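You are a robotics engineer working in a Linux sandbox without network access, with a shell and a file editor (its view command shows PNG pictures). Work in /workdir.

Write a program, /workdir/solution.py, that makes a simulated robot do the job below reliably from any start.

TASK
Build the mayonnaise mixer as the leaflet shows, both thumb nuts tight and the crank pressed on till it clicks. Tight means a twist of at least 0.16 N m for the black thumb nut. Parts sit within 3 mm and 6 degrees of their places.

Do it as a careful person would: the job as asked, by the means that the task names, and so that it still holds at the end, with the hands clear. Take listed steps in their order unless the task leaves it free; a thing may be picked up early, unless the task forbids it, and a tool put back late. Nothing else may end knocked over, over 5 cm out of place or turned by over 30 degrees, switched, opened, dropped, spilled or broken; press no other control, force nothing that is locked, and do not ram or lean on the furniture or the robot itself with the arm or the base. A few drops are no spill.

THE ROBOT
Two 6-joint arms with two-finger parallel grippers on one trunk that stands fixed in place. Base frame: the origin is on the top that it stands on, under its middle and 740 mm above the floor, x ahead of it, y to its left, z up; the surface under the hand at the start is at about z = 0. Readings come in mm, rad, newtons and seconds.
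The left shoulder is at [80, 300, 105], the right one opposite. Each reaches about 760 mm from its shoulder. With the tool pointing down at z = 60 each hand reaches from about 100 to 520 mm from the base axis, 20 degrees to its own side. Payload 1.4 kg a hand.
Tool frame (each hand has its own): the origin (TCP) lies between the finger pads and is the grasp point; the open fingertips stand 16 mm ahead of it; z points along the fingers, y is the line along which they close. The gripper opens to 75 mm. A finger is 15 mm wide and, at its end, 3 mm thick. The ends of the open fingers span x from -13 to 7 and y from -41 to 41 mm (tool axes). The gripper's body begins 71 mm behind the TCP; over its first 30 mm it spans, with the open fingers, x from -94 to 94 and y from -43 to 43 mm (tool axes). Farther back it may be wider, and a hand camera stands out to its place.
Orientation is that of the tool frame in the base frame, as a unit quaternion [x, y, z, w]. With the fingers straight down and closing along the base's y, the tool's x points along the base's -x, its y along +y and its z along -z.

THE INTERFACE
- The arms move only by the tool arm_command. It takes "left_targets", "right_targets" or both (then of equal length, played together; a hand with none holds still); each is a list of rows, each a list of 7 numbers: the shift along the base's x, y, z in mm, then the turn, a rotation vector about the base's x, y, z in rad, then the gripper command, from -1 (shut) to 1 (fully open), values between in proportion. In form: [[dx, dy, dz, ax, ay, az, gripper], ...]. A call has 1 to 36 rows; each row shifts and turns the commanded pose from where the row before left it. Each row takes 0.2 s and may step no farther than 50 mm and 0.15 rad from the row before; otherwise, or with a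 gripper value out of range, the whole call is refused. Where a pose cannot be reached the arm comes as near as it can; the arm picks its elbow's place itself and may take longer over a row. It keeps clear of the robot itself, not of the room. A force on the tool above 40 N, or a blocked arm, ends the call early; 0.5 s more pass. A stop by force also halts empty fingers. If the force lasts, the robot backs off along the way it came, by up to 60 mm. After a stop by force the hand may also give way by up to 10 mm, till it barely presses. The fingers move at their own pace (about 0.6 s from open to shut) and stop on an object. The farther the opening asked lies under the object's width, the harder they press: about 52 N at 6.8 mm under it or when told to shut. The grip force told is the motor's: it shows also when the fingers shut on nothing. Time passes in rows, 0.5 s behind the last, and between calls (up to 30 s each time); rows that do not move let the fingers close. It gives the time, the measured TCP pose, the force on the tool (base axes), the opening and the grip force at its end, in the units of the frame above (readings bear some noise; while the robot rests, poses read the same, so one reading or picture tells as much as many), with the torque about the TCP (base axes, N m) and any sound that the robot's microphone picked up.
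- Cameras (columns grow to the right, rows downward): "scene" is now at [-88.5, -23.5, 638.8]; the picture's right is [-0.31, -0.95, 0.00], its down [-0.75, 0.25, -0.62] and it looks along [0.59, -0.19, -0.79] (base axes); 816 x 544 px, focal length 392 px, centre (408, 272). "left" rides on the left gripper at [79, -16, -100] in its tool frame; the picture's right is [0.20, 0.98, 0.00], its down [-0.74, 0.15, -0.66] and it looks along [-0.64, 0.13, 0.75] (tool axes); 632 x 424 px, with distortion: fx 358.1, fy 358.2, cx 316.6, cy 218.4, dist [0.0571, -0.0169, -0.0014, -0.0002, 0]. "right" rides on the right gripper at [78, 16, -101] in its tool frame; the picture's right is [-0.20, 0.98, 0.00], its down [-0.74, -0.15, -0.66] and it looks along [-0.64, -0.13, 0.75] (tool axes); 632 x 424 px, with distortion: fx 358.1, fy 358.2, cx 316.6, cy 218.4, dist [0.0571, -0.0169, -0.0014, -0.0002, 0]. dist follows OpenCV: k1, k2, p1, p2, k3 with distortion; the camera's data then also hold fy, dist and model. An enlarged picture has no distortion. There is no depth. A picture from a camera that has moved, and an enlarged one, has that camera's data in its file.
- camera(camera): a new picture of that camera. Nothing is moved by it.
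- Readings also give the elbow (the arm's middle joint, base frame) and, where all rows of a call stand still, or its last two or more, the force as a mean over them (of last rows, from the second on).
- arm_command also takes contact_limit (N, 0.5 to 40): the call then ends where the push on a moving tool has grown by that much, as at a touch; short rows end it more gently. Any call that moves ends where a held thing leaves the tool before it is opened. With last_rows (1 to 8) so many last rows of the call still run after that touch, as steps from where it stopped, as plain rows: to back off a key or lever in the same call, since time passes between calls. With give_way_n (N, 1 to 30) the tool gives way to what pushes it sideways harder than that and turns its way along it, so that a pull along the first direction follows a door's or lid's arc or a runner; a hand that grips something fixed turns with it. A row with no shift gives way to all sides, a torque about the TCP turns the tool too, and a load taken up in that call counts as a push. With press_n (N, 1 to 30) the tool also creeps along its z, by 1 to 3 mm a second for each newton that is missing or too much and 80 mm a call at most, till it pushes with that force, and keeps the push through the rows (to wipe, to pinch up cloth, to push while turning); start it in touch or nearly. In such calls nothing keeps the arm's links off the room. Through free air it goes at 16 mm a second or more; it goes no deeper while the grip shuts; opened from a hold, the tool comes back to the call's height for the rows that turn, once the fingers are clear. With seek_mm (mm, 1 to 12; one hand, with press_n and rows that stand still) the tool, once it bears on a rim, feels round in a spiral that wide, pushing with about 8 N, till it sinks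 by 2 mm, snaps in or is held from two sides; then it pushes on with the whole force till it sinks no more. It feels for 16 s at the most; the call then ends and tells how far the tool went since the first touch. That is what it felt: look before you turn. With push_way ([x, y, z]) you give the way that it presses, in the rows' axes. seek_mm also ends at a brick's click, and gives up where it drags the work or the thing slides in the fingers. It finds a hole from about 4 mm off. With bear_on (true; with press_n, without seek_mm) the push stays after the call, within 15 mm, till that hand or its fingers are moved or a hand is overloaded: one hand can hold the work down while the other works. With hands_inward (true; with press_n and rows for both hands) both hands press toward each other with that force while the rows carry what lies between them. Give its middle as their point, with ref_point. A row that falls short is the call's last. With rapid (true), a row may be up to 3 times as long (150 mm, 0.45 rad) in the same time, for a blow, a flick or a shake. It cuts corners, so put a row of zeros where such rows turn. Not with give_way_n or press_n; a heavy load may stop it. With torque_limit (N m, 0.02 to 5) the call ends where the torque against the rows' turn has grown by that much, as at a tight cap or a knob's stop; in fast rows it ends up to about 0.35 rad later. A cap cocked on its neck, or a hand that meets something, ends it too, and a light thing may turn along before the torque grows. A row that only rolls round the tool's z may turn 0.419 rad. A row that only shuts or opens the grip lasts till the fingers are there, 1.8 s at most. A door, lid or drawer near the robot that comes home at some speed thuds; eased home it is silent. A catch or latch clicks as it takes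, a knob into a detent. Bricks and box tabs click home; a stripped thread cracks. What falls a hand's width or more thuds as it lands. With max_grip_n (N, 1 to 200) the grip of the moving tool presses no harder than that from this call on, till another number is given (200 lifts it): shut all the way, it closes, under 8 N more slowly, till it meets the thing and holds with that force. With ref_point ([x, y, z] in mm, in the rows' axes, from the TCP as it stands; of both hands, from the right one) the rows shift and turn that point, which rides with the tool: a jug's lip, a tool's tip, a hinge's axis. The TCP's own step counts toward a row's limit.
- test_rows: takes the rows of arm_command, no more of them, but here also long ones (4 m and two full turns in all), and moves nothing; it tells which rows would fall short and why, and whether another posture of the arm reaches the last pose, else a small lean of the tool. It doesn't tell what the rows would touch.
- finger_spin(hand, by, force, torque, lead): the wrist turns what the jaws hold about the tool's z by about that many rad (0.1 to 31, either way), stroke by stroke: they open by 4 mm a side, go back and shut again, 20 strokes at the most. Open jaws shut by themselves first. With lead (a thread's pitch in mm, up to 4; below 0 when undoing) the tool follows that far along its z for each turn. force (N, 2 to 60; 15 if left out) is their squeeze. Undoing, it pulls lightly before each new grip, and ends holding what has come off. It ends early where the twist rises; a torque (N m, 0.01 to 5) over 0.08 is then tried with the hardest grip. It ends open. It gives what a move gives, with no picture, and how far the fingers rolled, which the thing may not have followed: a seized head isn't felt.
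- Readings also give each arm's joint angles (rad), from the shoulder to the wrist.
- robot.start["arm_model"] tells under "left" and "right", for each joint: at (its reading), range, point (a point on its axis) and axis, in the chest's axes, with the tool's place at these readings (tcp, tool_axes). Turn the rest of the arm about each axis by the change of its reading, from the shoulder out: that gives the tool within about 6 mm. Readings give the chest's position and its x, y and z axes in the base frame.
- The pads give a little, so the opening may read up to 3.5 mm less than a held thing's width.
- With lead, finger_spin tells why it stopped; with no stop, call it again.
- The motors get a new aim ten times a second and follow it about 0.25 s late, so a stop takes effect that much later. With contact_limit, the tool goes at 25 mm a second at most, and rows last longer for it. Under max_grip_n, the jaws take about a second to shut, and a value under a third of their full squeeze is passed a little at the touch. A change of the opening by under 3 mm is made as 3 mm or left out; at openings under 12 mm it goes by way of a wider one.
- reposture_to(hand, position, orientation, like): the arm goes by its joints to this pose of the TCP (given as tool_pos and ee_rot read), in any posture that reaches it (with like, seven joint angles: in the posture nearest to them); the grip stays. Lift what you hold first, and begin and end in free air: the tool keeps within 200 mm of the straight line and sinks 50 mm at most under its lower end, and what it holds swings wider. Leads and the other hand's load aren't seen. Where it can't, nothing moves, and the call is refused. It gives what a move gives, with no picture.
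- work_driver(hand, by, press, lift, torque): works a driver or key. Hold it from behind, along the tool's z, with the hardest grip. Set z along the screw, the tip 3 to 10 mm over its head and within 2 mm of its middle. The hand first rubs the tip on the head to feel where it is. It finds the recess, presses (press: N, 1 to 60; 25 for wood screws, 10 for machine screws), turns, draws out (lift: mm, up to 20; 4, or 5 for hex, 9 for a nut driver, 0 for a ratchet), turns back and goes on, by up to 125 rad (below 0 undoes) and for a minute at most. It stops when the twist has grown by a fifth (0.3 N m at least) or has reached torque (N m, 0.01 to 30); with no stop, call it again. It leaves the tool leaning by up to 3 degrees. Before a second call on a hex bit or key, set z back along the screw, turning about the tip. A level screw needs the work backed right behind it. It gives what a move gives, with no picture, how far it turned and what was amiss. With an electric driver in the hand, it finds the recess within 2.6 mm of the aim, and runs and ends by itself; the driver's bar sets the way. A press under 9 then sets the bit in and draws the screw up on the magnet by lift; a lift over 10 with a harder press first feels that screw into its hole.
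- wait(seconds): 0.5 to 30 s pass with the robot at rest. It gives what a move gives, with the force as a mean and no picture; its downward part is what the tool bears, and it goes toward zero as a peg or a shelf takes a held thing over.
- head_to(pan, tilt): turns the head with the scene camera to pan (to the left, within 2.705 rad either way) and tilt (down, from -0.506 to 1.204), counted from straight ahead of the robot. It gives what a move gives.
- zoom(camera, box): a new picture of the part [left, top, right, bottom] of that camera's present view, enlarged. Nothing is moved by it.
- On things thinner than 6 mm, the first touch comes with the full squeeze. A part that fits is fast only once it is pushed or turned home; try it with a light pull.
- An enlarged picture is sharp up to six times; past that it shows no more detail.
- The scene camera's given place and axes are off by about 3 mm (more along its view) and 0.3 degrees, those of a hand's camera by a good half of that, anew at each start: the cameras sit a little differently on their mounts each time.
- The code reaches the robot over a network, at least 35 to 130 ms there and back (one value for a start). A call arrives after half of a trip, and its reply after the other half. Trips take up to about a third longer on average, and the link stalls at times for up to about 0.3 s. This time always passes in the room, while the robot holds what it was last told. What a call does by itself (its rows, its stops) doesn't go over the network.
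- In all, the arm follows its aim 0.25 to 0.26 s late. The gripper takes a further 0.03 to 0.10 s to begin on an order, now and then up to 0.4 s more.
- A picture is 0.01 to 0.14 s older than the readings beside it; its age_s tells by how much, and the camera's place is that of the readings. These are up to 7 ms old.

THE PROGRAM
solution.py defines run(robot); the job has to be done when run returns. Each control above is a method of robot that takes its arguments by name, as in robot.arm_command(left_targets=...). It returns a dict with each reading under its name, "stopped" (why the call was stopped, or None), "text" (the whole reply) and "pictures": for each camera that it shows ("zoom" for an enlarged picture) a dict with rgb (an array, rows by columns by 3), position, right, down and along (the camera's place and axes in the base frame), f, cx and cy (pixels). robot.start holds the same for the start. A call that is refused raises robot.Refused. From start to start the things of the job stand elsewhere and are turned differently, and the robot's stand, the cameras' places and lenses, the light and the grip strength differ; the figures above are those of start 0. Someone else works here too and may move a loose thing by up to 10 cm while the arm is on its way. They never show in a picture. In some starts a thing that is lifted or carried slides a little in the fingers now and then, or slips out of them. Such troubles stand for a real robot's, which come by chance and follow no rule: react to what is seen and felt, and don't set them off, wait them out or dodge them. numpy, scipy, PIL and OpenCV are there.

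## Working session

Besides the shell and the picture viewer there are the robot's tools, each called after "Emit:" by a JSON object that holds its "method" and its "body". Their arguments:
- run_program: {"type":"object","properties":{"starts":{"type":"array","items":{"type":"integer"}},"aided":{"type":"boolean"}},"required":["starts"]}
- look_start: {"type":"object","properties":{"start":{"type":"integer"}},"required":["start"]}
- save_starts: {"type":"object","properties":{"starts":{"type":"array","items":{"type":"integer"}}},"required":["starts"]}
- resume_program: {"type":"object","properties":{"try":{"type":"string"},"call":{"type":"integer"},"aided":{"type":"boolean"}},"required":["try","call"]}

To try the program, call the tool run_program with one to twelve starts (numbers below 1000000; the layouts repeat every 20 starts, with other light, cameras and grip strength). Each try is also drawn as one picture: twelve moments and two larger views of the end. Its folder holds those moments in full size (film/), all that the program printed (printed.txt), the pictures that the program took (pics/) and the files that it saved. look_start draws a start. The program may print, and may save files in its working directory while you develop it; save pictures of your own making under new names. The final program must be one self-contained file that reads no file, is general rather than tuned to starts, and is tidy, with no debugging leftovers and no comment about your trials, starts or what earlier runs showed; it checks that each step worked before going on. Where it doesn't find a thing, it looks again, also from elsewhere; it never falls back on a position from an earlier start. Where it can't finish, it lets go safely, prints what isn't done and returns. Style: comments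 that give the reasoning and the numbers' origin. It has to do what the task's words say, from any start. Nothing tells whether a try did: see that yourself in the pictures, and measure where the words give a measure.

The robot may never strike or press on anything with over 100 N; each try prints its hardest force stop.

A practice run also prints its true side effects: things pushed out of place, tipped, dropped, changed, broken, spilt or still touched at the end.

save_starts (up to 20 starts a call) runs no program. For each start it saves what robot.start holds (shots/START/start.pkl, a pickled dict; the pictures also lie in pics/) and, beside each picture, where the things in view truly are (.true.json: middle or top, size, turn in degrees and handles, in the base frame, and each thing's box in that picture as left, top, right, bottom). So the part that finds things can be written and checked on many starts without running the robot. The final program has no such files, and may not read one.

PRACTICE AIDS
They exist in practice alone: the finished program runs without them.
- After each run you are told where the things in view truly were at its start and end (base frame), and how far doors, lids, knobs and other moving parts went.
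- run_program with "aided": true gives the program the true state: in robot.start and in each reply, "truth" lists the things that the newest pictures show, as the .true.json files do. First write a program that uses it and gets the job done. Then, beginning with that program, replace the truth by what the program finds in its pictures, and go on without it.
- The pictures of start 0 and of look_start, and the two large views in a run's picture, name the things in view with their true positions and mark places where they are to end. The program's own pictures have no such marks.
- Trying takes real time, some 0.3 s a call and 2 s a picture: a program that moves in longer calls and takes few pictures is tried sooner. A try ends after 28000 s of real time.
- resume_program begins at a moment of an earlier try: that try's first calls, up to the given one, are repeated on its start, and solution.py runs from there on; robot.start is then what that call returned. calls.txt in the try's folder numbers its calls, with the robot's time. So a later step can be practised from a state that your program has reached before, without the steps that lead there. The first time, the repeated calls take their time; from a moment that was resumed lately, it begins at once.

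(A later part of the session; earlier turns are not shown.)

```bash
cd /workdir/dev; cat p5_arm.py p8_plan.py
```

```text
from p4_parts import *  #DEV
from devlog import trace, record, checkpoint  #DEV


# ------------------------------------------------------------------ driving an arm

# A moving joint trails its aim by about this much (rad); it is added to the aim beforehand.
FRICTION = np.array([0.008, 0.019, 0.015, 0.024, 0.019, 0.016])
MOST_LAG = 0.07                                 # more than this isn't friction or sag, but something in the way
# N mm for each rad that a joint is held off its aim.
STIFFNESS = np.array([80, 80, 80, 10, 10, 10]) * 1000.0
FINEST = 0.002                                  # rad; a joint can't be set more finely
FULL_OPENING = 75.0
PLAY = loose(1.5, 0.5)                          # what the gears' play and the links' bending leave unsure


class Upset(Exception):
    """A step didn't go as planned; the message says how."""


class Arm:
    """One arm. Postures are those that it truly has: the readings plus an offset, which its
    camera measures whenever it sees known things."""

    def __init__(self, robot, side):
        self.robot, self.side, self.base = robot, side, SHOULDERS[side]
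        self.offset = np.zeros(6)
        self.lags = np.array([-FRICTION, FRICTION])     # aim less reading, going down and going up
        # The lasting part of the readings' error, as six joint offsets and a shift of the base; how unsure it is.
        self.error, self.unsure = np.zeros(9), np.diag(np.r_[deg([1, 1, 1, 4, 4, 4]), 20, 20, 20] ** 2)
        self.tool = Body(side + " hand")
        self.bulk = Body(side + " arm", parent=self.tool, grow=1.0)
        self.held, self.grip, self.asked, self.clicked = None, 0, FULL_OPENING, False
        read = pose(robot.start[side + "_tool_pos"], Rotation.from_quat(robot.start[side + "_ee_rot"]).as_matrix())
        self.camera = Body(side + " camera", T=inv(read) @ camera_pose(robot.start["pictures"][side]), parent=self.tool)
        self.nominal = self.camera.local  #DEV
        self.take(robot.start)
        self.aim = self.read.copy()
        self.weigh_in(self.tool.T, loose(6, 90))        # the fingertips are some millimetres off, their axes far more

    def forward(self, q):
        return links(q, self.base)[3]

    def inverse(self, T):
        return inverse(T, self.base)

    @property
    def q(self):
        return self.read + self.offset

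    def room(self, q):
        return room_in_joints(q - self.offset)

    def posture(self, T):
        """The posture for that tool pose. Where a joint would be at its end, the TCP still gets
        there, and the hand is turned by up to 7 degrees instead."""
        q = self.inverse(T)
        low, high = LOWEST + 0.03 + self.offset, HIGHEST - 0.03 + self.offset
        stuck, weights = np.zeros(6, bool), np.array([1, 1, 1, 10, 10, 10])
        for _ in range(4):
            stuck |= (q < low) | (q > high)
            if stuck.any() and np.isfinite(q).all():
                q = q.clip(low, high)
                q[~stuck] += np.linalg.lstsq(weights[:, None] * jacobian(q)[:, ~stuck], weights * step_to(self.forward(q), T), rcond=None)[0]
        if not np.isfinite(q).all() or norm(step_to(self.forward(q), T) * weights) > 1.3:
            raise Upset(f"the {self.side} arm can't get there")
        return q

    def take(self, reply):
        self.reply = reply
        self.read = np.delete(reply[self.side + "_joint angles"], 2)    # the third of the seven isn't a joint
        if self.side == "left":                 # it is the right arm's mirror image
            self.read = self.read * [-1, 1, 1, 1, -1, -1] + [0, 0, 0, 0, np.pi, 0]
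        self.opening, self.twist = reply[self.side + "_opening"], reply[self.side + "_torque"][2]
        self.clicked |= any(sound in reply["text"] for sound in ("snap", "click"))
        self.place_tool()

    def place_tool(self):
        self.tool.T = self.forward(self.q)
        balls = self.balls(self.q[None], self.opening)
        self.bulk.shape = Shape().beads(np.c_[apply(inv(self.tool.T), balls[0][0]), balls[1]])

    def balls(self, qs, opening):
        """The centres of the arm's balls for each posture, and their radii; the hand's come first."""
        frames = links(qs, self.base)
        sets = [(frames[3], hand_balls(opening, self.camera.local)), *zip(frames, BALLS_ON_LINKS[:3])]
        return (np.concatenate([b[:, :3] @ T[:, :3, :3].swapaxes(1, 2) + T[:, None, :3, 3] for T, b in sets], 1),
                np.concatenate([b[:, 3] for _, b in sets]))

    def slopes(self):
        return np.c_[jacobian(self.q), np.eye(6, 3)]

    def doubt(self):
        """How unsure the tool's pose is without a picture."""
        return self.slopes() @ self.unsure @ self.slopes().T + PLAY

    def weigh_in(self, T, doubt):
        """A Kalman filter's step: the tool was seen at T."""
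        H = self.slopes()
        gain = self.unsure @ H.T @ np.linalg.inv(H @ self.unsure @ H.T + doubt)
        self.error = self.error + gain @ step_to(self.forward(self.read + self.error[:6]), T)
        self.unsure = self.unsure - gain @ H @ self.unsure
        self.base = SHOULDERS[self.side] + self.error[6:]

    def learn_offset(self):
        """Take the tool's pose, as a picture has just shown it, for true."""
        self.weigh_in(self.tool.T, PLAY)
        self.offset = self.inverse(self.tool.T) - self.read
        self.place_tool()

    def send(self, aims, opening=None, **options):
        """Aim the joints at these angles, one set a row."""
        self.asked = self.asked if opening is None else min(opening, FULL_OPENING)
        # Rows that ask for more than a joint has would shift the robot's count of its aim.
        aims = [self.aim, *np.clip(aims, LOWEST + 0.01, HIGHEST - 0.01)]
        rows = []
        for a, b in zip(aims, aims[1:]):
            for n in itertools.count(1):
                poses = self.forward(np.linspace(a, b, n + 1))
                steps = np.array([step_to(A, B) for A, B in zip(poses, poses[1:])])
                if (norm(steps.reshape(-1, 2, 3), axis=2) < [49, 0.148]).all():     # a row may be 50 mm and 0.15 rad
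                    break
            rows += [[*step, 2 * self.asked / FULL_OPENING - 1] for step in steps]
        for i in range(0, len(rows), 36):
            self.take(self.robot.arm_command(**{self.side + "_targets": np.array(rows[i:i + 36]).tolist()}, **options))
            trace(self, rows[i:i + 36], aims[-1], options)  #DEV
            if self.reply["stopped"]:
                self.aim = self.read.copy()
                if "torque_limit" in options:   # such a stop is asked for
                    return
                raise Upset(f"the {self.side} arm was stopped: {self.reply['stopped']}")
            if "out of reach" in self.reply["text"]:
                self.aim_here()
                raise Upset(f"the {self.side} arm fell short")
        self.aim = aims[-1]

    def aim_here(self):
        """Rows are steps from the robot's own aim. Where that has strayed from ours, the one order
        that names a pose outright brings the two together again."""
        here, reply = self.read, self.reply
        self.take(self.robot.reposture_to(hand=self.side, position=reply[self.side + "_tool_pos"],
                                          orientation=reply[self.side + "_ee_rot"], like=reply[self.side + "_joint angles"]))
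        print('      aim_here', (self.read - here).round(3), self.reply['stopped'])  #DEV
        self.aim = self.read.copy() if self.reply["stopped"] else here

    def follow(self, path, learn=0.5, force=None, rest=2, **options):
        """Go through these postures, one a row, pushing with force (N) if given, and rest for some rows.
        Friction and sag change with posture and load, so the share learn of each joint's miss at the
        end is allowed for from now on; it has to be naught when the hand touches anything."""
        at, aim, aims, way = self.read, self.aim, [], np.zeros(6)
        push = 0 if force is None else jacobian(self.q)[:3].T @ force / STIFFNESS
        for want in np.asarray(path) - self.offset:
            moves = abs(want - at) > FINEST     # else the joint keeps its aim
            way = np.where(moves, np.sign(want - at), way)
            aim = np.where(moves, want + np.where(way > 0, self.lags[1], self.lags[0]), aim)
            at = np.where(moves, want, at)
            aims.append(aim + push)
        self.send(aims + aims[-1:] * rest, **options)
        way[self.aim != aims[-1]] = 0           # a joint at its end tells nothing
        self.lags += learn * np.array([way < 0, way > 0]) * (at - self.read).clip(-0.03, 0.03)
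        self.lags = self.lags.clip(-MOST_LAG, MOST_LAG)

    def line(self, goal, pace=6.0):
        """The postures on the straight way to that tool pose, pace mm (or 0.6 times as many degrees) apart."""
        step = step_to(self.tool.T, goal)
        n = int(max(norm(step[:3]), 100 * norm(step[3:])) / pace) + 1
        return [self.posture(moved(self.tool.T, step * (i + 1) / n)) for i in range(n)]

    def relax(self, **options):
        """Aim where the arm is, so that it no longer pushes on anything."""
        self.send([self.read + self.lags.mean(0)], **options)

    def push(self, force):
        """Bear down with that force (N). Each joint is aimed past its place by just what it has to bear,
        so that the hand doesn't tilt, as it would if only its aim were lowered."""
        aim = self.read + self.lags.mean(0) - force * jacobian(self.q)[2] / STIFFNESS
        self.send([*np.linspace(self.aim, aim, 5)[1:], aim, aim])

    def seek(self):
        """Feel round for the hole under the load, and sink into it. It ends aiming where it is."""
        still = [0, 0, 0, 0, 0, 0, 2 * self.asked / FULL_OPENING - 1]
        self.take(self.robot.arm_command(**{self.side + "_targets": [still] * 2}, press_n=8, seek_mm=4, push_way=[0, 0, -1]))
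        print('      seek', self.reply["stopped"], [l for l in self.reply['text'].splitlines() if 'went since' in l or 'sound' in l])  #DEV
        self.aim_here()

    def wrist_step(self, point, shift, yaw=None):
        """The turn of the wrist's joints that shifts this point sideways and, if asked, turns it about
        the upright. They have far less stick-slip than the three big joints."""
        J = jacobian(self.q)[:, 3:]
        moves = J[:3] + np.cross(J[3:].T, point - self.tool.T[:3, 3]).T
        A = np.r_[moves[:2], [J[5] * (0 if yaw is None else 100)], 15 * np.eye(3)]
        return np.r_[0, 0, 0, np.linalg.lstsq(A, np.r_[shift[:2], 100 * (yaw or 0), 0, 0, 0], rcond=None)[0]]
from p7_bench import *  #DEV


# ------------------------------------------------------------------ keeping clear

DOWN = np.diag([-1.0, 1.0, -1.0])               # tool axes with the fingers down, closing along y
JOINT_ROOM = 0.05                               # rad kept to a joint's end, for its friction and sag
BACK = 45.0                                     # the hand comes in along its fingers from this far (mm)
AWAY = 28.0                                     # and leaves as far, which takes the fingertips off any part
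LIFT = 18.0                                     # a part is lifted this far before it is carried off
HOVER = 3.0                                     # mm over a hole or pin at which it is lined up
ABOVE = 2 * HOVER
FINGERS = 2 * len(FINGER_BALLS)
HEAD_COLUMN = Body("head's column", Shape().turned([(55, 0), (55, 700)]))
# test_rows shows the robot keeping its hand 60 mm from its arm's base axis; 10 more are for the readings' error.
ARM_BASE = Shape().turned([(70, -SHOULDERS["right"][2]), (70, 15)])


def up(height):
    return pose(Z * height)


def gaps(bench, arm, qs, opening, skip=()):
    """For each posture, how far the fingers, the rest of the arm and what it holds are from all else."""
    centres, radii = arm.balls(qs, opening)
    first_held = len(radii)
    other = bench.watcher if arm is bench.arm else bench.arm
    if arm.held:
        skin, tools = apply(arm.held.local, arm.held.shape.skin), arm.forward(qs)
        centres = np.concatenate([centres, skin @ tools[:, :3, :3].swapaxes(1, 2) + tools[:, None, :3, 3]], 1)
        radii = np.r_[radii, np.zeros(len(skin))]
    least = np.full(centres.shape[:2], 100.0)
    for body in bench.things() + [other.bulk, HEAD_COLUMN]:
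        if body is not arm.held and body not in skip:
            local = apply(inv(body.T), centres)
            low, high = body.shape.skin.min(0), body.shape.skin.max(0)
            near = ((local > low - 30 - radii[:, None]) & (local < high + 30 + radii[:, None])).all(-1)
            least[near] = np.minimum(least[near], body.shape.distance(local[near]))
    hand = np.r_[:first_held - sum(map(len, BALLS_ON_LINKS[:3])), first_held:len(radii)]
    upper = first_held - sum(map(len, BALLS_ON_LINKS[:3])) + np.arange(len(BALLS_ON_LINKS[0]))
    least[:, hand] = np.min([least[:, hand], ARM_BASE.distance(centres[:, hand].reshape(-1, 3) - arm.base).reshape(len(qs), -1),
                             *(norm(centres[:, hand] - centres[:, k, None], axis=2) - radii[k] for k in upper)], 0)
    least -= radii
    return least[:, :FINGERS].min(1), least[:, FINGERS:first_held].min(1), least[:, first_held:].min(1, initial=100)


def between(a, b, step):
    return np.linspace(a, b, int(abs(b - a).max() / step) + 2)


def raised(arm, q, height):
    """A posture like q with the hand higher; it leans forward where the wrist can't keep it upright."""
    T = up(height) @ arm.forward(q)
    across = rot(Z * q[0]) @ Y
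    qs = arm.inverse(np.array([moved(T, np.r_[0, 0, 0, -lean * across]) for lean in np.arange(12) * 0.1]))
    return qs[np.argmax(arm.room(qs) > 0.03)]


def route(bench, arm, goal, opening):
    """A way to that posture that keeps 20 mm from everything, or as much as its ends allow."""
    start, rng = arm.q, np.random.default_rng(0)
    ends = np.array([start, goal])
    places, room = arm.forward(ends)[:, :3, 3], np.min(gaps(bench, arm, ends, opening), 0)

    def blocked(a, b):
        qs = between(a, b, 0.025)
        needed = (np.minimum(0.7 * room, room - 1) + 0.2 * cdist(arm.forward(qs)[:, :3, 3], places)).min(1)
        return (np.min(gaps(bench, arm, qs, opening), 0) < needed.clip(None, 20)).any()

    nodes = [start, goal] + [raised(arm, start + (goal - start) * share, height)
                             for share in (0, 0.5, 1) for height in (40, 90, 150, 220)]
    verdicts = {}
    for _ in range(5):
        nodes = [q for i, q in enumerate(nodes) if i < 2 or arm.room(q) > 0]
        # A joint's turn costs by how far it swings the hand; each corner costs a little, too.
        lengths = cdist(*[np.array(nodes) * [3, 3, 3, 1.5, 1.5, 1]] * 2) + 0.1
        while True:
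            for (i, j), bad in verdicts.items():
                if bad:
                    lengths[i, j] = lengths[j, i] = 0
            before, way = dijkstra(lengths, indices=1, return_predecessors=True)[1], [0]
            while way[-1] != 1 and way[-1] >= 0:
                way.append(before[way[-1]])
            if way[-1] < 0:
                break
            for leg in zip(way, way[1:]):
                if leg not in verdicts:
                    verdicts[leg] = blocked(nodes[leg[0]], nodes[leg[1]])
                if verdicts[leg]:
                    break
            else:
                return [nodes[i] for i in way]
        more = np.array([raised(arm, start + (goal - start) * rng.integers(3) / 2 + rng.normal(0, 0.25, 6), rng.uniform(0, 200))
                         for _ in range(30)])
        more = more[arm.room(more) > 0]
        nodes += list(more[np.min(gaps(bench, arm, more, opening), 0) > 20][:12])
    raise Upset(f"there is no free way for the {arm.side} arm")


def eased(way, step=0.09):
    """Rows along a route that start and end each leg gently, so that nothing swings out of the fingers."""
    rows = []
    for a, b in zip(way, way[1:]):
        n = int(1.5 * (abs(b - a) * [1, 1, 1, 0.7, 0.7, 0.7]).max() / step) + 2
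        rows += [a + (b - a) * (1 - np.cos(np.pi * (i + 1) / n)) / 2 for i in range(n)]
    return np.array(rows)


# ------------------------------------------------------------------ choosing a grasp

SIDE_GAP = 5.0                                  # mm between each open finger and the part
TIP_GAP = 1.5                                   # mm between the fingertips and what is under them


@functools.cache
def grasps(kind, spares=False):
    """Poses of the tool in the part's frame, the width held in each, and what speaks against it."""
    found = []
    for x, y, floor, width, headings, cost in (*kind.holds, *kind.spares * spares):
        for heading, lean, side in itertools.product(headings, deg(np.arange(-135, 136, 7.5)), deg(kind.sides)):
            if floor + TIP_GAP + width * abs(side) > kind.shape.skin[:, 2].max() - 3:
                continue                        # the higher finger would miss it
            R = rot(Z * heading) @ rot(X * side) @ rot(-Y * lean) @ DOWN
            corners = np.array(list(itertools.product((FINGER[0, 1], FINGER_EDGE), (-width / 2, width / 2), [TIP])))
            place = np.array([x, y, 0]) - R @ [0, 0, TIP - 5]
            place[2] = floor + TIP_GAP - (corners @ R[2]).min()
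            # The more upright the fingers, the more of their pads is on the part.
            found.append((pose(place, R), width, cost + 1.5 * abs(lean - 0.1) + 3 * abs(side)))
    for height, heading, side in itertools.product(kind.pinches, ROUND, (-1, 1)):
        R = rot(Z * heading) @ rot(X * side * np.pi / 2) @ DOWN
        found.append((pose(Z * height / 2, R) @ up(5 - TIP), height, 2.5))
    return tuple(map(np.array, zip(*found)))


def joint_room(care):
    """Without any care a joint may be right at its end, as the hand then leans a little instead."""
    return np.interp(care, (0, 1), (-0.01, JOINT_ROOM))


def strain(bench, ways, openings, skip=(), care=1.0):
    """The cost of each way of the tool (ways by steps by pose): nearness to things and to the joints'
    ends. It is infinite where the hand can't go. With care (0..1) it keeps some room in hand, which may
    be used up once the part is held, as it never sits in the fingers quite as planned."""
    arm = bench.arm
    qs = arm.inverse(ways)
    room = arm.room(qs).min(1)
    cost = np.where(room > joint_room(care), 4 * (0.18 - room).clip(0) + 0.15 * abs(qs[:, 0, 4:] - [np.pi / 2, 0]).sum(1), np.inf)
    for opening in np.unique(openings):
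        chosen = np.isfinite(cost) & (openings == opening)
        if chosen.any():
            fingers, rest, _ = (gap.reshape(chosen.sum(), -1).min(1)
                                for gap in gaps(bench, arm, qs[chosen].reshape(-1, 6), opening, skip))
            # The balls are fuller than the hand, so a little overlap is no touch yet.
            cost[chosen] += np.where((fingers > 1.1 * care - 0.5) & (rest > 3 * care - 2),
                                     0.06 * (12 - rest).clip(0) + 0.15 * (3 - fingers).clip(0), np.inf)
    return cost


def way_in(tools, height, back=BACK):
    """The poses that a hand goes through at a place: in and out along its fingers, and straight up."""
    return np.stack([tools, *(tools @ up(-share * back) for share in (0.3, 0.6, 1)),
                     up(height / 2) @ tools, up(height) @ tools], 1)


def place_costs(bench, part, goals, grasp, width, height, care):
    """The cost of bringing the part to each of the goals in that grasp."""
    held, bench.arm.held = bench.arm.held, None
    costs = strain(bench, way_in(goals @ grasp, height, AWAY), np.full(len(goals), width + 7), [part], care)
    bench.arm.held = held
    return costs


def lift_for(bench, part):
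    """How far the part has to rise to be free: off its pin, out of its cup, or just off what it lies on."""
    if isinstance(part, Part) and part.threaded:
        return part.kind.guides[0] + ABOVE - part.height
    return 50 if overlap(part, bench.rack) > -6 else LIFT


def choose_grasp(bench, part, care, goals, after, height, spares):
    """The best grasp that takes the part from where it is to one of the goals, coming from that
    height above it; after is what each goal costs later on. Gives (cost, grasp, width, goal) or None."""
    poses, widths, costs = grasps(part.kind, spares)
    arm = bench.arm
    picks = way_in(part.T @ poses, lift_for(bench, part))
    # Cheap tests first: the hand has to come from above, and the joints have to reach.
    chosen = np.flatnonzero(picks[:, 0, 2, 2] < -0.3)
    chosen = chosen[arm.room(arm.inverse(picks[chosen])).min(1) > joint_room(care)]
    ends = goals @ poses[chosen, None]
    chosen = chosen[(arm.room(arm.inverse(np.stack([ends, up(height) @ ends]))).min(0) > joint_room(care)).any(1)]
    if not len(chosen):
        return None
    costs = costs[chosen] + strain(bench, picks[chosen, :4], widths[chosen] + 2 * SIDE_GAP, care=care)
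    for tool in part.failed:
        costs += 0.7 * (norm(rotvec(picks[chosen, 0, :3, :3] @ tool[:3, :3].T), axis=1) < 0.4)
    best = np.inf, None, None, None
    for cost, i in sorted(zip(costs, chosen)):
        if cost + np.min(after) >= best[0] - 0.15:
            break
        cost += strain(bench, picks[i, None, [0, 4, 5]].swapaxes(0, 1), widths[i, None], [part], care)[0]
        if np.isfinite(cost):
            total = cost + after + place_costs(bench, part, goals, poses[i], widths[i], height, care)
            best = min(best, (total.min(), poses[i], widths[i], goals[total.argmin()]), key=lambda plan: plan[0])
    return best if np.isfinite(best[0]) else None


def free_spots(bench, part):
    """Places on the board with room for the part and the hand round it, the best first."""
    spots = apply(bench.board.T, [(x, y, BOARD_TOP + 5) for x in range(-160, 161, 20) for y in range(-340, 341, 20)])
    spots = spots[bench.over_board(spots, part.shape.radius + 10)]
    others = [body for body in bench.things() if body not in (part, bench.board, bench.room)]
    room = np.min([body.shape.distance(apply(inv(body.T), spots + Z * z)) - z / 2 for body in others for z in (0, 40, 80)], 0)
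    room -= part.shape.radius
    # The wrist has the most freedom some 370 mm from the shoulder.
    merit = room.clip(None, 60) - 0.2 * abs(norm((spots - bench.arm.base)[:, :2], axis=1) - 370)
    best = []
    for i in np.argsort(-merit):
        if room[i] > 5 and all(norm(spots[i] - other) > 90 for other in best):
            best.append(spots[i])
    return best[:3]


def place_aside(bench, part):
    """Where to put down a part that can't be built in as it is held: back where it lay, or else
    on a free spot, just as it hangs."""
    back = [part.came_from @ turn(Z * yaw) for yaw in (ROUND if part.kind.spins else [0])]
    others = [resting(part.shape, rot(Z * yaw) @ part.T[:3, :3], spot, BOARD_TOP) for spot in free_spots(bench, part) for yaw in ROUND]
    for stops in filter(None, (back, others)):
        height = lift_for(bench, Body("", part.shape, stops[0]))
        costs = place_costs(bench, part, np.array(stops), inv(part.local), bench.arm.grip, height, care=0)
        if np.isfinite(costs.min()):
            return stops[costs.argmin()]
    raise Upset(f"there is no place to put the {part.name} down")


def plan_move(bench, part, care):
    """The next move of the part: (grasp, width, stop). Where no grasp serves both for taking it and
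    for building it in, it is first put down at a stop on the board, turned another way; else stop is None.
    Gives None if there is no such move."""
    start, last = part.T, (*part.goals(), part.kind.guides[0] + ABOVE, False)
    plan = choose_grasp(bench, part, care, *last)
    if plan:
        return *plan[1:3], None
    for spot in free_spots(bench, part):
        stops = np.array([resting(part.shape, rot(Z * yaw) @ rot(X * deg(tilt)), spot, BOARD_TOP)
                          for tilt in part.kind.down for yaw in ROUND[::2]])
        costs, then = np.full(len(stops), np.inf), last
        for _ in range(2):
            for i in np.flatnonzero(np.isinf(costs)):
                part.T = stops[i]
                costs[i] = (choose_grasp(bench, part, care, *then) or [np.inf])[0]
            part.T = start
            then = stops[np.isfinite(costs)], costs[np.isfinite(costs)], LIFT, True
            if not len(then[0]):
                break
            plan = choose_grasp(bench, part, care, *then)
            if plan:
                return plan[1:]


STROKE_STEP = deg(7.5)


def longest_stroke(bench, nut):
    """The tool's poses, with the nut right down, through the longest clockwise turn that the arm can
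    make; and at which of them it comes and goes. The wrist can't keep the hand upright up there,
    so the hand leans, and circles about the rod."""
    poses, widths, costs = grasps(nut.kind)
    turns = np.array([nut.place @ turn(Z * yaw) for yaw in deg(270) - STROKE_STEP * np.arange(49)])
    opening, best = np.full(len(turns), widths[0] + 2 * SIDE_GAP), (3, None, None)
    for grasp, cost in zip(poses[12:25], costs[12:25]):         # those of one heading that lean by up to 45 degrees
        tools = turns @ grasp
        high = up(max(nut.height, 0)) @ tools
        free = np.isfinite(strain(bench, np.stack([tools, high], 1), opening, [nut]))
        doors = strain(bench, np.stack([high, high @ up(-AWAY)], 1), opening, [nut])
        for first, last in np.flatnonzero(np.diff(np.r_[0, free, 0])).reshape(-1, 2):
            if np.isfinite(doors[first:last].min()) and last - first - 4 * cost > best[0]:
                best = last - first - 4 * cost, tools[first:last], doors[first:last].argmin()
    if best[1] is None:
        raise Upset(f"there is no room to turn the {nut.name}")
    return best[1:]


def view_of(bench, spot):
    """A posture in which the hand's camera looks down on that spot, past the fingers; or None."""
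    arm = bench.arm
    eye, ray = arm.camera.local[:3, 3], arm.camera.local[:3, :3] @ unit(np.array([0, -0.15, 1]))
    axes = [rot(Z * heading) @ rot(Y * lean) @ DOWN for heading in ROUND for lean in (0, 0.25, 0.5, 0.75)]
    tools = np.array([pose(spot - R @ (eye + distance * ray), R) for R in axes for distance in (280, 350)])
    qs = arm.inverse(tools)
    tools, qs = (array[arm.room(qs) > 2 * JOINT_ROOM] for array in (tools, qs))
    patch = spot + ring_of(50, 5)
    views = [(hidden(patch, apply(T, eye), bench.things()).mean() + T[2, :3] @ ray, i) for i, T in enumerate(tools)]
    for _, i in sorted(views):
        if np.min(gaps(bench, arm, qs[i, None], FULL_OPENING)) > 25:
            return qs[i]
```

```bash
cd /workdir/dev; cat p7_bench.py p6_find.py
```

```text
from p6_find import *  #DEV


# ------------------------------------------------------------------ what is known of the work place

FLAT = loose(8, 0.01, z=0.01, yaw=3)            # for a thing that lies flat, and may have slid


def plainness(body):
    return body.kind.plain if isinstance(body, Part) else PLAIN


def share(views):
    """How much these views show of what they should; a few points alone count for little."""
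    return sum(sure for _, sure, _ in views) / (sum(due for _, _, due in views) + 3)


class Bench:
    """The things on the table, the arms and the cameras, each where it was last seen to be."""

    def __init__(self, robot):
        self.robot = robot
        self.arm, self.watcher = Arm(robot, "right"), Arm(robot, "left")
        self.head = Body("scene camera", T=camera_pose(robot.start["pictures"]["scene"]))
        self.board = Body("board", Shape(4, 0.3).slab(*BOARD_HALF, BOARD_TOP, 5))
        self.rack, self.rests, self.room = (Body(name, shape, parent=self.board) for name, shape in (
            ("rack", rack_shape()), ("strap's rests", rests_shape()), ("room", room_shape())))
        self.leaflet = Body("leaflet", leaflet_shape())
        self.stand = Body("stand", stand_shape())
        self.foot = Body("stand's foot", Shape(2, 0.4).slab(120, 62, FOOT_TOP, 2), parent=self.stand)
        self.parts = parts_in_order(self.stand)
        self.fixtures = []
        self.cameras = {"scene": self.head, "right": self.arm.camera, "left": self.watcher.camera}
        self.lenses = {name: (data["f"], np.array([data["cx"], data["cy"]]), np.array(data["rgb"].shape[1::-1]))
                       for name, data in robot.start["pictures"].items()}

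    def things(self):
        return self.fixtures + [part for part in self.parts if part.known]

    def blockers(self):
        return self.things() + [self.arm.bulk, self.watcher.bulk]

    def over_board(self, points, border=0):
        return (abs(apply(inv(self.board.T), points)[..., :2]) < BOARD_HALF - border).all(-1)

    def picture(self, name):
        return Picture(self.robot.camera(camera=name)["pictures"][name], self.cameras[name])

    def enlarged(self, name, points, pixel):
        """One picture of all that lies between these points, with pixels of about that size (mm)."""
        f, centre, size = self.lenses[name]
        seen = apply(inv(self.cameras[name].T), points)
        uv = (centre + f * seen[:, :2] / np.maximum(seen[:, 2:], 50)).clip(0, size)
        tile = size / np.clip(np.median(seen[:, 2]) / f / pixel, 1.01, 6)
        middle, half = (uv.max(0) + uv.min(0)) / 2, ((uv.max(0) - uv.min(0) - tile) / 2).clip(0)
        columns, rows = (np.linspace(m - h, m + h, int(np.ceil(2 * h / (t - 3))) + 1).clip(t / 2, s - t / 2)
                         for m, h, t, s in zip(middle, half, tile, size))
        tiles = [self.robot.zoom(camera=name, box=np.r_[at - tile / 2, at + tile / 2].tolist())["pictures"]["zoom"]
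                 for at in np.array(list(itertools.product(columns, rows)))]
        return Picture(paste(tiles), self.cameras[name])

    def fit_best(self, pictures, bodies, judged, free, tries):
        """Fit in each of the ways given, as (reach, {frame: pose to begin from}), till the judged
        bodies show as plainly as they should. Keeps the best fit and returns how plain they are in it."""
        before = {frame: frame.local for frame in free}
        results = [(0, before, {})]
        for reach, starts in tries:
            for frame in free:
                frame.local = before[frame]
            for frame, T in starts.items():
                frame.T = T
            found = fit(pictures, bodies, free, self.blockers(), reach, before)
            views = [(body, sure.sum(), plainness(body) * len(sure)) for body in bodies for sure in found[body]]
            score = share([view for view in views if view[0] in judged])
            results.append((score, {frame: frame.local for frame in free},
                            {body: share([view for view in views if view[0] is body])
                             for body in bodies if sum(map(len, found[body])) > 25}))
            # Where one of several cameras disagrees, the fit is off along the others' line of sight.
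            if score > 0.85 and (len(pictures) == 1 or all(sure > 0.6 * due - 5 for body, sure, due in views if body in judged)):
                break
        score, poses, self.seen = max(results, key=lambda result: result[0])
        for frame in free:
            frame.local = poses[frame]
        if len(results) > 2: print('      tries', [round(float(r[0]), 2) for r in results[1:]])  #DEV
        return score

    def in_view(self, picture):
        return [body for body in self.things() if len(body.shape.edges(1e3 * X))
                and picture.shows(middle_of(body), -body.shape.radius / max(picture.pixel(middle_of(body)), 0.05))]

    def place_camera(self, arm, picture):
        """Find from its camera's picture where the hand truly is. Returns how sure that is."""
        bodies = [body for body in self.in_view(picture) if body is not arm.held]
        doubt = arm.doubt()

        def tries():
            yield 10, {}
            yield from ((10, {arm.tool: T}) for T in aim_camera(picture, arm.tool, bodies, self.blockers(), doubt + loose(3, 0.7)))

        return self.fit_best([picture], bodies, bodies, {arm.tool: doubt}, tries()) if bodies else 0

    def look(self, subjects=(), point=None, guess=None):
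        """Measure where the hand is, and the subjects: a dict of bodies and how far each may be off.
        With a point, the two far cameras look there as well. They stand at right angles, so that
        each sees the way that the other can't. guess: where else the subjects may well be.
        Leaves in self.seen how plainly each body showed."""
        arm, pictures = self.arm, [self.picture("right")]
        before = arm.tool.T  #DEV
        sure = self.place_camera(arm, pictures[0])
        free = {arm.tool: loose(1.5, 0.4), self.stand: loose(0.3, 0.02, z=0.02, yaw=0.1)}
        if point is not None:
            pictures += [self.enlarged(name, point[None], 0.3) for name in ("scene", "left")]
            free.update({self.head: loose(0.2, 0.02), self.watcher.tool: loose(0.3, 0.05)})
        bodies = list(dict.fromkeys(body for picture in pictures for body in self.in_view(picture)))
        free.update({body: loose(0.5, 0.2, z=0.1, yaw=1) for body in bodies if body in self.parts and body.parent is None})
        free.update(subjects)
        self.fit_best(pictures, bodies, list(subjects) or bodies, free, [(6, {}), *[(8, guess)] * bool(guess), (14, {}), (30, {})])
        if point is not None and self.seen.get(self.stand, 1) < 0.7:        # it may have been nudged
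            built = [body for body in bodies if body.rides_on(self.stand)]
            self.fit_best(pictures, bodies, built, {**free, self.stand: FLAT, arm.tool: loose(5, 1)}, [(14, {}), (30, {})])
        if sure > 0.5:
            arm.learn_offset()
        else:
            arm.place_tool()
        n = record(" ".join(b.name for b in subjects), pictures, self.things(), self.blockers())  #DEV
        d = step_to(before, arm.tool.T); print(f'    look {n} sure {sure:.2f} hand', d[:3].round(1), 'offset', np.degrees(arm.offset).round(1), {b.name: round(float(self.seen.get(b, -1)), 2) for b in [*subjects, self.stand]})  #DEV

    def grey(self, picture):
        """The board's colour in this picture, by which the light's cast is told."""
        points = apply(self.board.T, [(x, y, BOARD_TOP) for x in range(-150, 151, 10) for y in range(-330, 331, 10)])
        points = points[picture.shows(points)]
        points = points[~hidden(points, picture.camera.T[:3, 3], self.blockers())]
        return np.median(picture.sample(picture.log, picture.project(points)) if len(points) else picture.log[::9, ::9].reshape(-1, 3), 0)

    def lay(self, part, eye):
        """Slide a loose part along its line of sight till it rests on what is under it."""
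        leaning = part.kind.leans and 0.3 < abs(part.T[2, 2]) < 0.97
        for bearer, level in ((self.foot, BOARD_TOP + FOOT_TOP), (self.rests, REST_TOP), (self.board, BOARD_TOP), (None, 0)):
            ray = middle_of(part) - eye
            part.T = pose(ray * (level - lowest(part.shape, part.T)) / ray[2]) @ part.T
            # Only a long part reaches from one rest to the other; the others bear what has its middle on them.
            if bearer is self.rests:
                borne = part.shape.radius > 70 and overlap(Body("", part.shape, pose(-2 * Z) @ part.T), bearer) > 1
            else:
                borne = bearer and bearer.shape.distance(apply(inv(bearer.T), [[*middle_of(part)[:2], level - 5]]))[0] < 0
            if borne and not leaning:
                break

    def find_stand(self, search):
        both = stand_shape().slab(120, 62, FOOT_TOP, 2)
        found = [search.shifted(both, pose((x, y, BOARD_TOP), rot(Z * yaw)), 70, 3.5)
                 for x in (220, 340, 460) for y in (-430, -310, -190, -70) for yaw in deg(np.arange(-120, -59, 4))]
        return max(found, key=lambda item: item[0])[1]

    def find_fixtures(self, picture):
        """Find the stand, and from it the board under it and the leaflet behind it."""
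        search = Search(picture, [self.arm.bulk], np.array([350, -250, 0]))
        self.stand.T = self.find_stand(search)
        fit([picture], [self.stand, self.foot], {self.stand: FLAT}, [self.stand, self.foot], 24)
        # The board's middle lies some 80 mm behind the stand, and the leaflet leans back at its far edge.
        for body, start in ((self.board, pose((0, 80, -BOARD_TOP), rot(Z * np.pi / 2))),
                            (self.leaflet, pose((0, 257, 4 - BOARD_TOP), rot(Z * np.pi / 2) @ rot(Y * 0.509)))):
            found = [search.shifted(body.shape, self.stand.T @ pose((dx, dy, 0)) @ moved(start, np.r_[0, 0, 0, Z * yaw]), 25, 2.5)
                     for dx in (-80, -40, 0, 40, 80) for dy in (-40, 0, 40) for yaw in deg(np.arange(-6, 6.1, 1.5))]
            body.T = max(found, key=lambda item: item[0])[1]
            fit([picture], [body], {body: FLAT}, [self.stand, self.foot, self.arm.bulk], 24)
        bodies = [self.stand, self.foot, self.board, self.rack, self.leaflet]
        # The table is level and the sizes are known, which tells the camera's height and tilt.
        for reach in (32, 10):
            found = fit([picture], bodies, {self.stand: FLAT, self.board: FLAT, self.leaflet: loose(5, 1.5),
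                                            self.head: loose(0.01, 0.3, z=6, yaw=0.01)}, bodies + [self.arm.bulk], reach)
        print({b.name: [round(float(s.mean()), 2) for s in f] for b, f in found.items()})  #DEV
        if any(sure.mean() > SURE * PLAIN for sure in found[self.stand]):
            self.fixtures = bodies + [self.rests, self.room]

    def check_fixtures(self, picture):
        """The board and the stand are loose, too."""
        self.fit_best([picture], [self.board, self.rack], [self.board, self.rack], {self.board: FLAT}, [(6, {}), (24, {})])

        def tries():
            yield from ((6, {}), (24, {}))
            yield 24, {self.stand: self.find_stand(Search(picture, [self.arm.bulk], self.stand.T[:3, 3]))}

        bodies = [body for body in self.things() if body.rides_on(self.stand)]
        if self.fit_best([picture], bodies, bodies, {self.stand: 100 * FLAT}, tries()) < 0.6:
            raise Upset("the stand isn't to be seen")

    def check_parts(self, picture):
        """Forget the places of the loose parts that this picture would show there, but doesn't."""
        for part in self.parts:
            if part.known and not part.done and len(visible_edges(part, picture, self.blockers())) \
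                    > 0.6 * len(visible_edges(part, picture, [], border=-np.inf)):
                part.known = self.fit_best([picture], [part], [part], {part: doubt_at_rest(part)}, [(6, {}), (16, {})]) > 0.6

    def find_parts(self, picture, border):
        """Look for the parts that are missing, on the board and within border (mm) of it."""
        search = Search(picture, self.blockers(), self.stand.T[:3, 3], self.grey(picture))
        # Large and plain things first: what they explain can't be mistaken for something else.
        for fallen, kind in itertools.product((0, 1), sorted(KINDS.values(), key=lambda kind: -kind.shape.radius)):
            missing = [part for part in self.parts if part.kind is kind and not part.known]
            if not missing:
                continue
            cell = 110 if kind.shape.radius > 100 else 70
            xs, ys = (np.linspace(cell / 2 - half, half - cell / 2, int(2 * half / cell) + 1) for half in BOARD_HALF + border)
            cells = [c for c in apply(self.board.T, list(itertools.product(xs, ys, [BOARD_TOP])))
                     if picture.shows(c, -60) and (not kind.tint or search.coloured(c, cell, kind.tint[0]))]
            starts = [resting(kind.shape, R, c, BOARD_TOP) for c in cells for R in rests(kind, kind.tilts[fallen])]
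            found = self.likely(search, missing[0], starts, cell)
            if kind.leans and not fallen:
                found += self.likely(search, missing[0], self.leaning(kind), cell)
            for _, T in sorted(found, key=lambda item: -item[0]):
                if missing:
                    part = missing[0]
                    part.T = T
                    # It is judged anew, as its twin may have taken those edges meanwhile.
                    score = search.support(part)
                    free = self.has_room(part, 3)
                    if DEBUG or score > .55: print('  ', part.name, round(score, 2), middle_of(part).round(), round(np.degrees(angle(T[:3, 2], Z))), free)  #DEV
                    if score > SURE and free:
                        part.known = True
                        search.explain(missing.pop(0))

    def has_room(self, part, tolerance):
        return all(overlap(part, other) < tolerance for other in self.things() if other not in (part, self.board))

    def leaning(self, kind):
        """Poses in which a flat part leans on the board's edges, with its low side on the table."""
        starts = []
        for axis, side in itertools.product((0, 1), (-1, 1)):
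            out, along = side * self.board.T[:3, axis], self.board.T[:3, 1 - axis]
            for s, tilt in itertools.product(np.arange(35 - BOARD_HALF[1 - axis], BOARD_HALF[1 - axis], 70), (22, 35, 47, 59)):
                middle = self.board.T[:3, 3] + out * (BOARD_HALF[axis] + 8) + along * s
                starts += [resting(kind.shape, rot(np.cross(Z, out) * deg(tilt)) @ rot(Z * yaw), middle, 0) for yaw in kind.yaws]
        return starts

    def likely(self, search, part, starts, cell):
        """The few best poses for the part near those starts, each fitted and scored."""
        kind, picture = part.kind, search.picture
        grain = np.clip(kind.shape.radius / 38, 1, 3)
        found = sorted((search.shifted(kind.shape, T, 0.62 * cell, grain, kind.tint) for T in starts), key=lambda item: -item[0])
        tried, scored = [], []
        for rough, T in found[:300]:
            part.T = T
            if len(scored) == 10 or any(norm(step_to(T, other) * [1, 1, 1, 30, 30, 30]) < 12 for other in tried):
                continue
            tried.append(T)
            if not self.has_room(part, 6) or hidden(apply(T, kind.shape.skin), search.eye, search.known).mean() > 0.8:
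                continue
            for reach in (8 * grain, 6, 4):
                self.lay(part, search.eye)
                fit([picture], [part], {part: doubt_at_rest(part)}, search.known, reach)
                line_up_teeth(part, [picture], search.known)
            score = search.support(part)
            scored.append((score, part.T))
            if DEBUG: print('      cand', round(rough, 2), round(score, 2), middle_of(part).round(), round(np.degrees(angle(part.T[:3, 2], Z))))  #DEV
        return scored
DEBUG=0 #DEV
from p5_arm import *  #DEV


# ------------------------------------------------------------------ finding things in a picture

# Each colour against the board's grey, on the log scale: brightness, red less green, green less blue.
TINTS = {"green": (-0.07, -0.28, 0.18), "brass": (-0.33, 0.26, 0.72), "red": (-0.2, 0.9, 0.03),
         "black": (-0.6, 0.03, -0.03), "cream": (0.35, 0.08, 0.07), "steel": (0.5, 0.05, -0.01)}
SURE = 0.68         # a thing is there if it shows this much of what it should; clutter gives up to 0.6


def likeness(colours, grey, tint):
    """How well (0..1) these colours go with the tint; strong colours may stray farther."""
    r, g, b = np.moveaxis(colours - grey, -1, 0)
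    light, warm, yellow = TINTS[tint]
    spread = 0.06 + 0.3 * np.hypot(warm, yellow)
    return np.exp(-0.5 * (((r + g + b) / 3 - light) ** 2 / 0.3 ** 2
                          + ((r - g - warm) ** 2 + (g - b - yellow) ** 2) / spread ** 2))


def paste(tiles):
    """One picture of the enlarged parts of one view."""
    centres = np.array([(tile["cx"], tile["cy"]) for tile in tiles])
    centre = centres.max(0)
    size = np.ceil(centre - centres.min(0)).astype(int) + tiles[0]["rgb"].shape[1::-1]
    rgb = np.zeros((size[1], size[0], 3), np.uint8)
    for tile, shift in zip(tiles, centre - centres):
        cv2.warpAffine(tile["rgb"], np.c_[np.eye(2), shift], tuple(size), rgb, cv2.INTER_LINEAR, cv2.BORDER_TRANSPARENT)
    return dict(tiles[0], rgb=rgb, cx=centre[0], cy=centre[1])


def middle_of(body):
    return apply(body.T, body.shape.middle)


def lowest(shape, T):
    return apply(T, shape.skin)[:, 2].min()


def resting(shape, R, middle, level):
    """The pose with these axes whose middle is over that point and whose lowest point is at that level."""
    T = pose(np.r_[middle[:2], 0] - R @ shape.middle, R)
    return pose(Z * (level - lowest(shape, T))) @ T


class Search:
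    """Looks for things in one picture, leaving out the edges of those that are known already."""

    def __init__(self, picture, known, centre, grey=None):
        self.picture, self.known, self.grey = picture, list(known), grey
        self.eye, self.pixel = picture.camera.T[:3, 3], max(picture.pixel(centre), 0.1)
        self.unexplained = np.ones(picture.size[::-1], np.uint8)
        self.cache = {}
        for body in known:
            self.explain(body)

    def explain(self, body):
        if body not in self.known:
            self.known.append(body)
        edges = visible_edges(body, self.picture, self.known, 1)
        for u, v in self.picture.project(apply(body.T, edges[:, :3])):
            cv2.circle(self.unexplained, (int(u), int(v)), 3, 0, -1)
        self.cache = {key: maps for key, maps in self.cache.items() if key[1]}

    def maps(self, shrink, tint=None):
        if (shrink, tint) not in self.cache:
            edges = self.picture.edge_maps(shrink)
            small = [cv2.resize(image, edges.shape[:0:-1], interpolation=cv2.INTER_AREA)
                     for image in (self.picture.log, self.unexplained.astype(np.float32))]
            self.cache[shrink, tint] = likeness(small[0], self.grey, tint)[None] if tint else edges * small[1]
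        return self.cache[shrink, tint]

    def coloured(self, point, reach, tint):
        """Is there any of that colour within reach (mm) of the point?"""
        u, v = self.picture.project(point) / 4
        r = reach / self.picture.pixel(point) / 4
        window = self.maps(4, tint)[0, max(int(v - r), 0):max(int(v + r), 0), max(int(u - r), 0):max(int(u + r), 0)]
        return (window > 0.5).sum() > 8

    def shifted(self, shape, T, reach, grain, tint=None):
        """The best place for the shape within reach (mm) of T, at the same height, and its score.
        grain is about the size (mm) of the smallest detail that counts."""
        picture, probe = self.picture, Body("", shape, T)
        middle = middle_of(probe)
        shrink = int(np.clip(round(grain / self.pixel), 1, 12))
        edges = visible_edges(probe, picture, [], 2.5 * shrink, -np.inf)
        if len(edges) < 12:
            return -1, T
        points, steps = apply(T, edges[:, :3]), int(reach / picture.pixel(middle) / shrink) + 1
        score = slide(self.maps(shrink), (picture.project(points) + 0.5) / shrink - 0.5,
                      way_of(picture.normals(points, edges[:, 3:] @ T[:3, :3].T)), steps)
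        if tint:
            uv = (picture.project(apply(T, tint[1])) + 0.5) / shrink - 0.5
            score *= 0.3 + 0.7 * slide(self.maps(shrink, tint[0]), uv, np.zeros(len(uv), int), steps)
        v, u = np.unravel_index(score.argmax(), score.shape)
        ray = picture.ray(picture.project(middle) + shrink * (np.array([u, v]) - steps))
        return score[v, u], pose(self.eye + ray * (middle[2] - self.eye[2]) / ray[2] - middle) @ T

    def support(self, body):
        """The share of the body's edges that are in the picture and belong to nothing else. It is taken
        in the direction where it is worst, as one long line would match half of any thin thing."""
        match = Match(body, self.picture, self.known, 3)
        if len(match.edges) < 12:
            return 0
        fresh = self.picture.sample(self.unexplained, match.uv) > 0
        normals, sure = match.normals[fresh], match.misses(0.8)[2][fresh]
        share = eigvalsh((normals.T * sure) @ normals, normals.T @ normals + 2 * np.eye(2))[0]
        in_view = fresh.sum() / len(visible_edges(body, self.picture, [], border=-np.inf))
        tint = body.kind.tint
        colour = 1 if not tint else likeness(self.picture.sample(
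            self.picture.log, self.picture.project(apply(body.T, tint[1]))), self.grey, tint[0]).mean()
        return share / body.kind.plain * min(1, 2 * in_view) * min(1, 0.5 + colour)


def rests(kind, tilts):
    """The axes with which a part of that kind can lie at these tilts."""
    return [rot(Z * yaw) @ rot(X * deg(tilt)) for tilt in tilts
            for yaw in (kind.yaws if tilt % 180 == 0 or len(kind.yaws) > 3 else np.arange(48) * np.pi / 24)]


def line_up_teeth(part, pictures, blockers):
    """Turn a gear about its axis to where its teeth lie best on those in the pictures."""
    if part.kind.teeth:
        start, tried = part.local, []
        for yaw in np.arange(-3, 3) * np.pi / 3 / part.kind.teeth:
            part.local = start @ turn(Z * yaw)
            matches = [Match(part, picture, blockers, 3) for picture in pictures]
            tried.append((sum(m.misses(0.8)[2].sum() for m in matches if len(m.edges)), -abs(yaw), yaw))
        part.local = start @ turn(Z * max(tried)[2])


def doubt_at_rest(part):
    """How unsure the pose of a loose part is: one that stands has no choice of height and tilt."""
    if abs(part.T[2, 2]) > 0.995:
        return loose(3, 0.7, z=0.4, yaw=4)
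    return loose(3, 6 if part.kind.leans else 3, z=1, yaw=5)


def overlap(a, b):
    """How deep (mm) two bodies reach into each other."""
    return max(-one.shape.distance(apply(inv(one.T) @ other.T, other.shape.skin)).min() for one, other in ((a, b), (b, a)))
```

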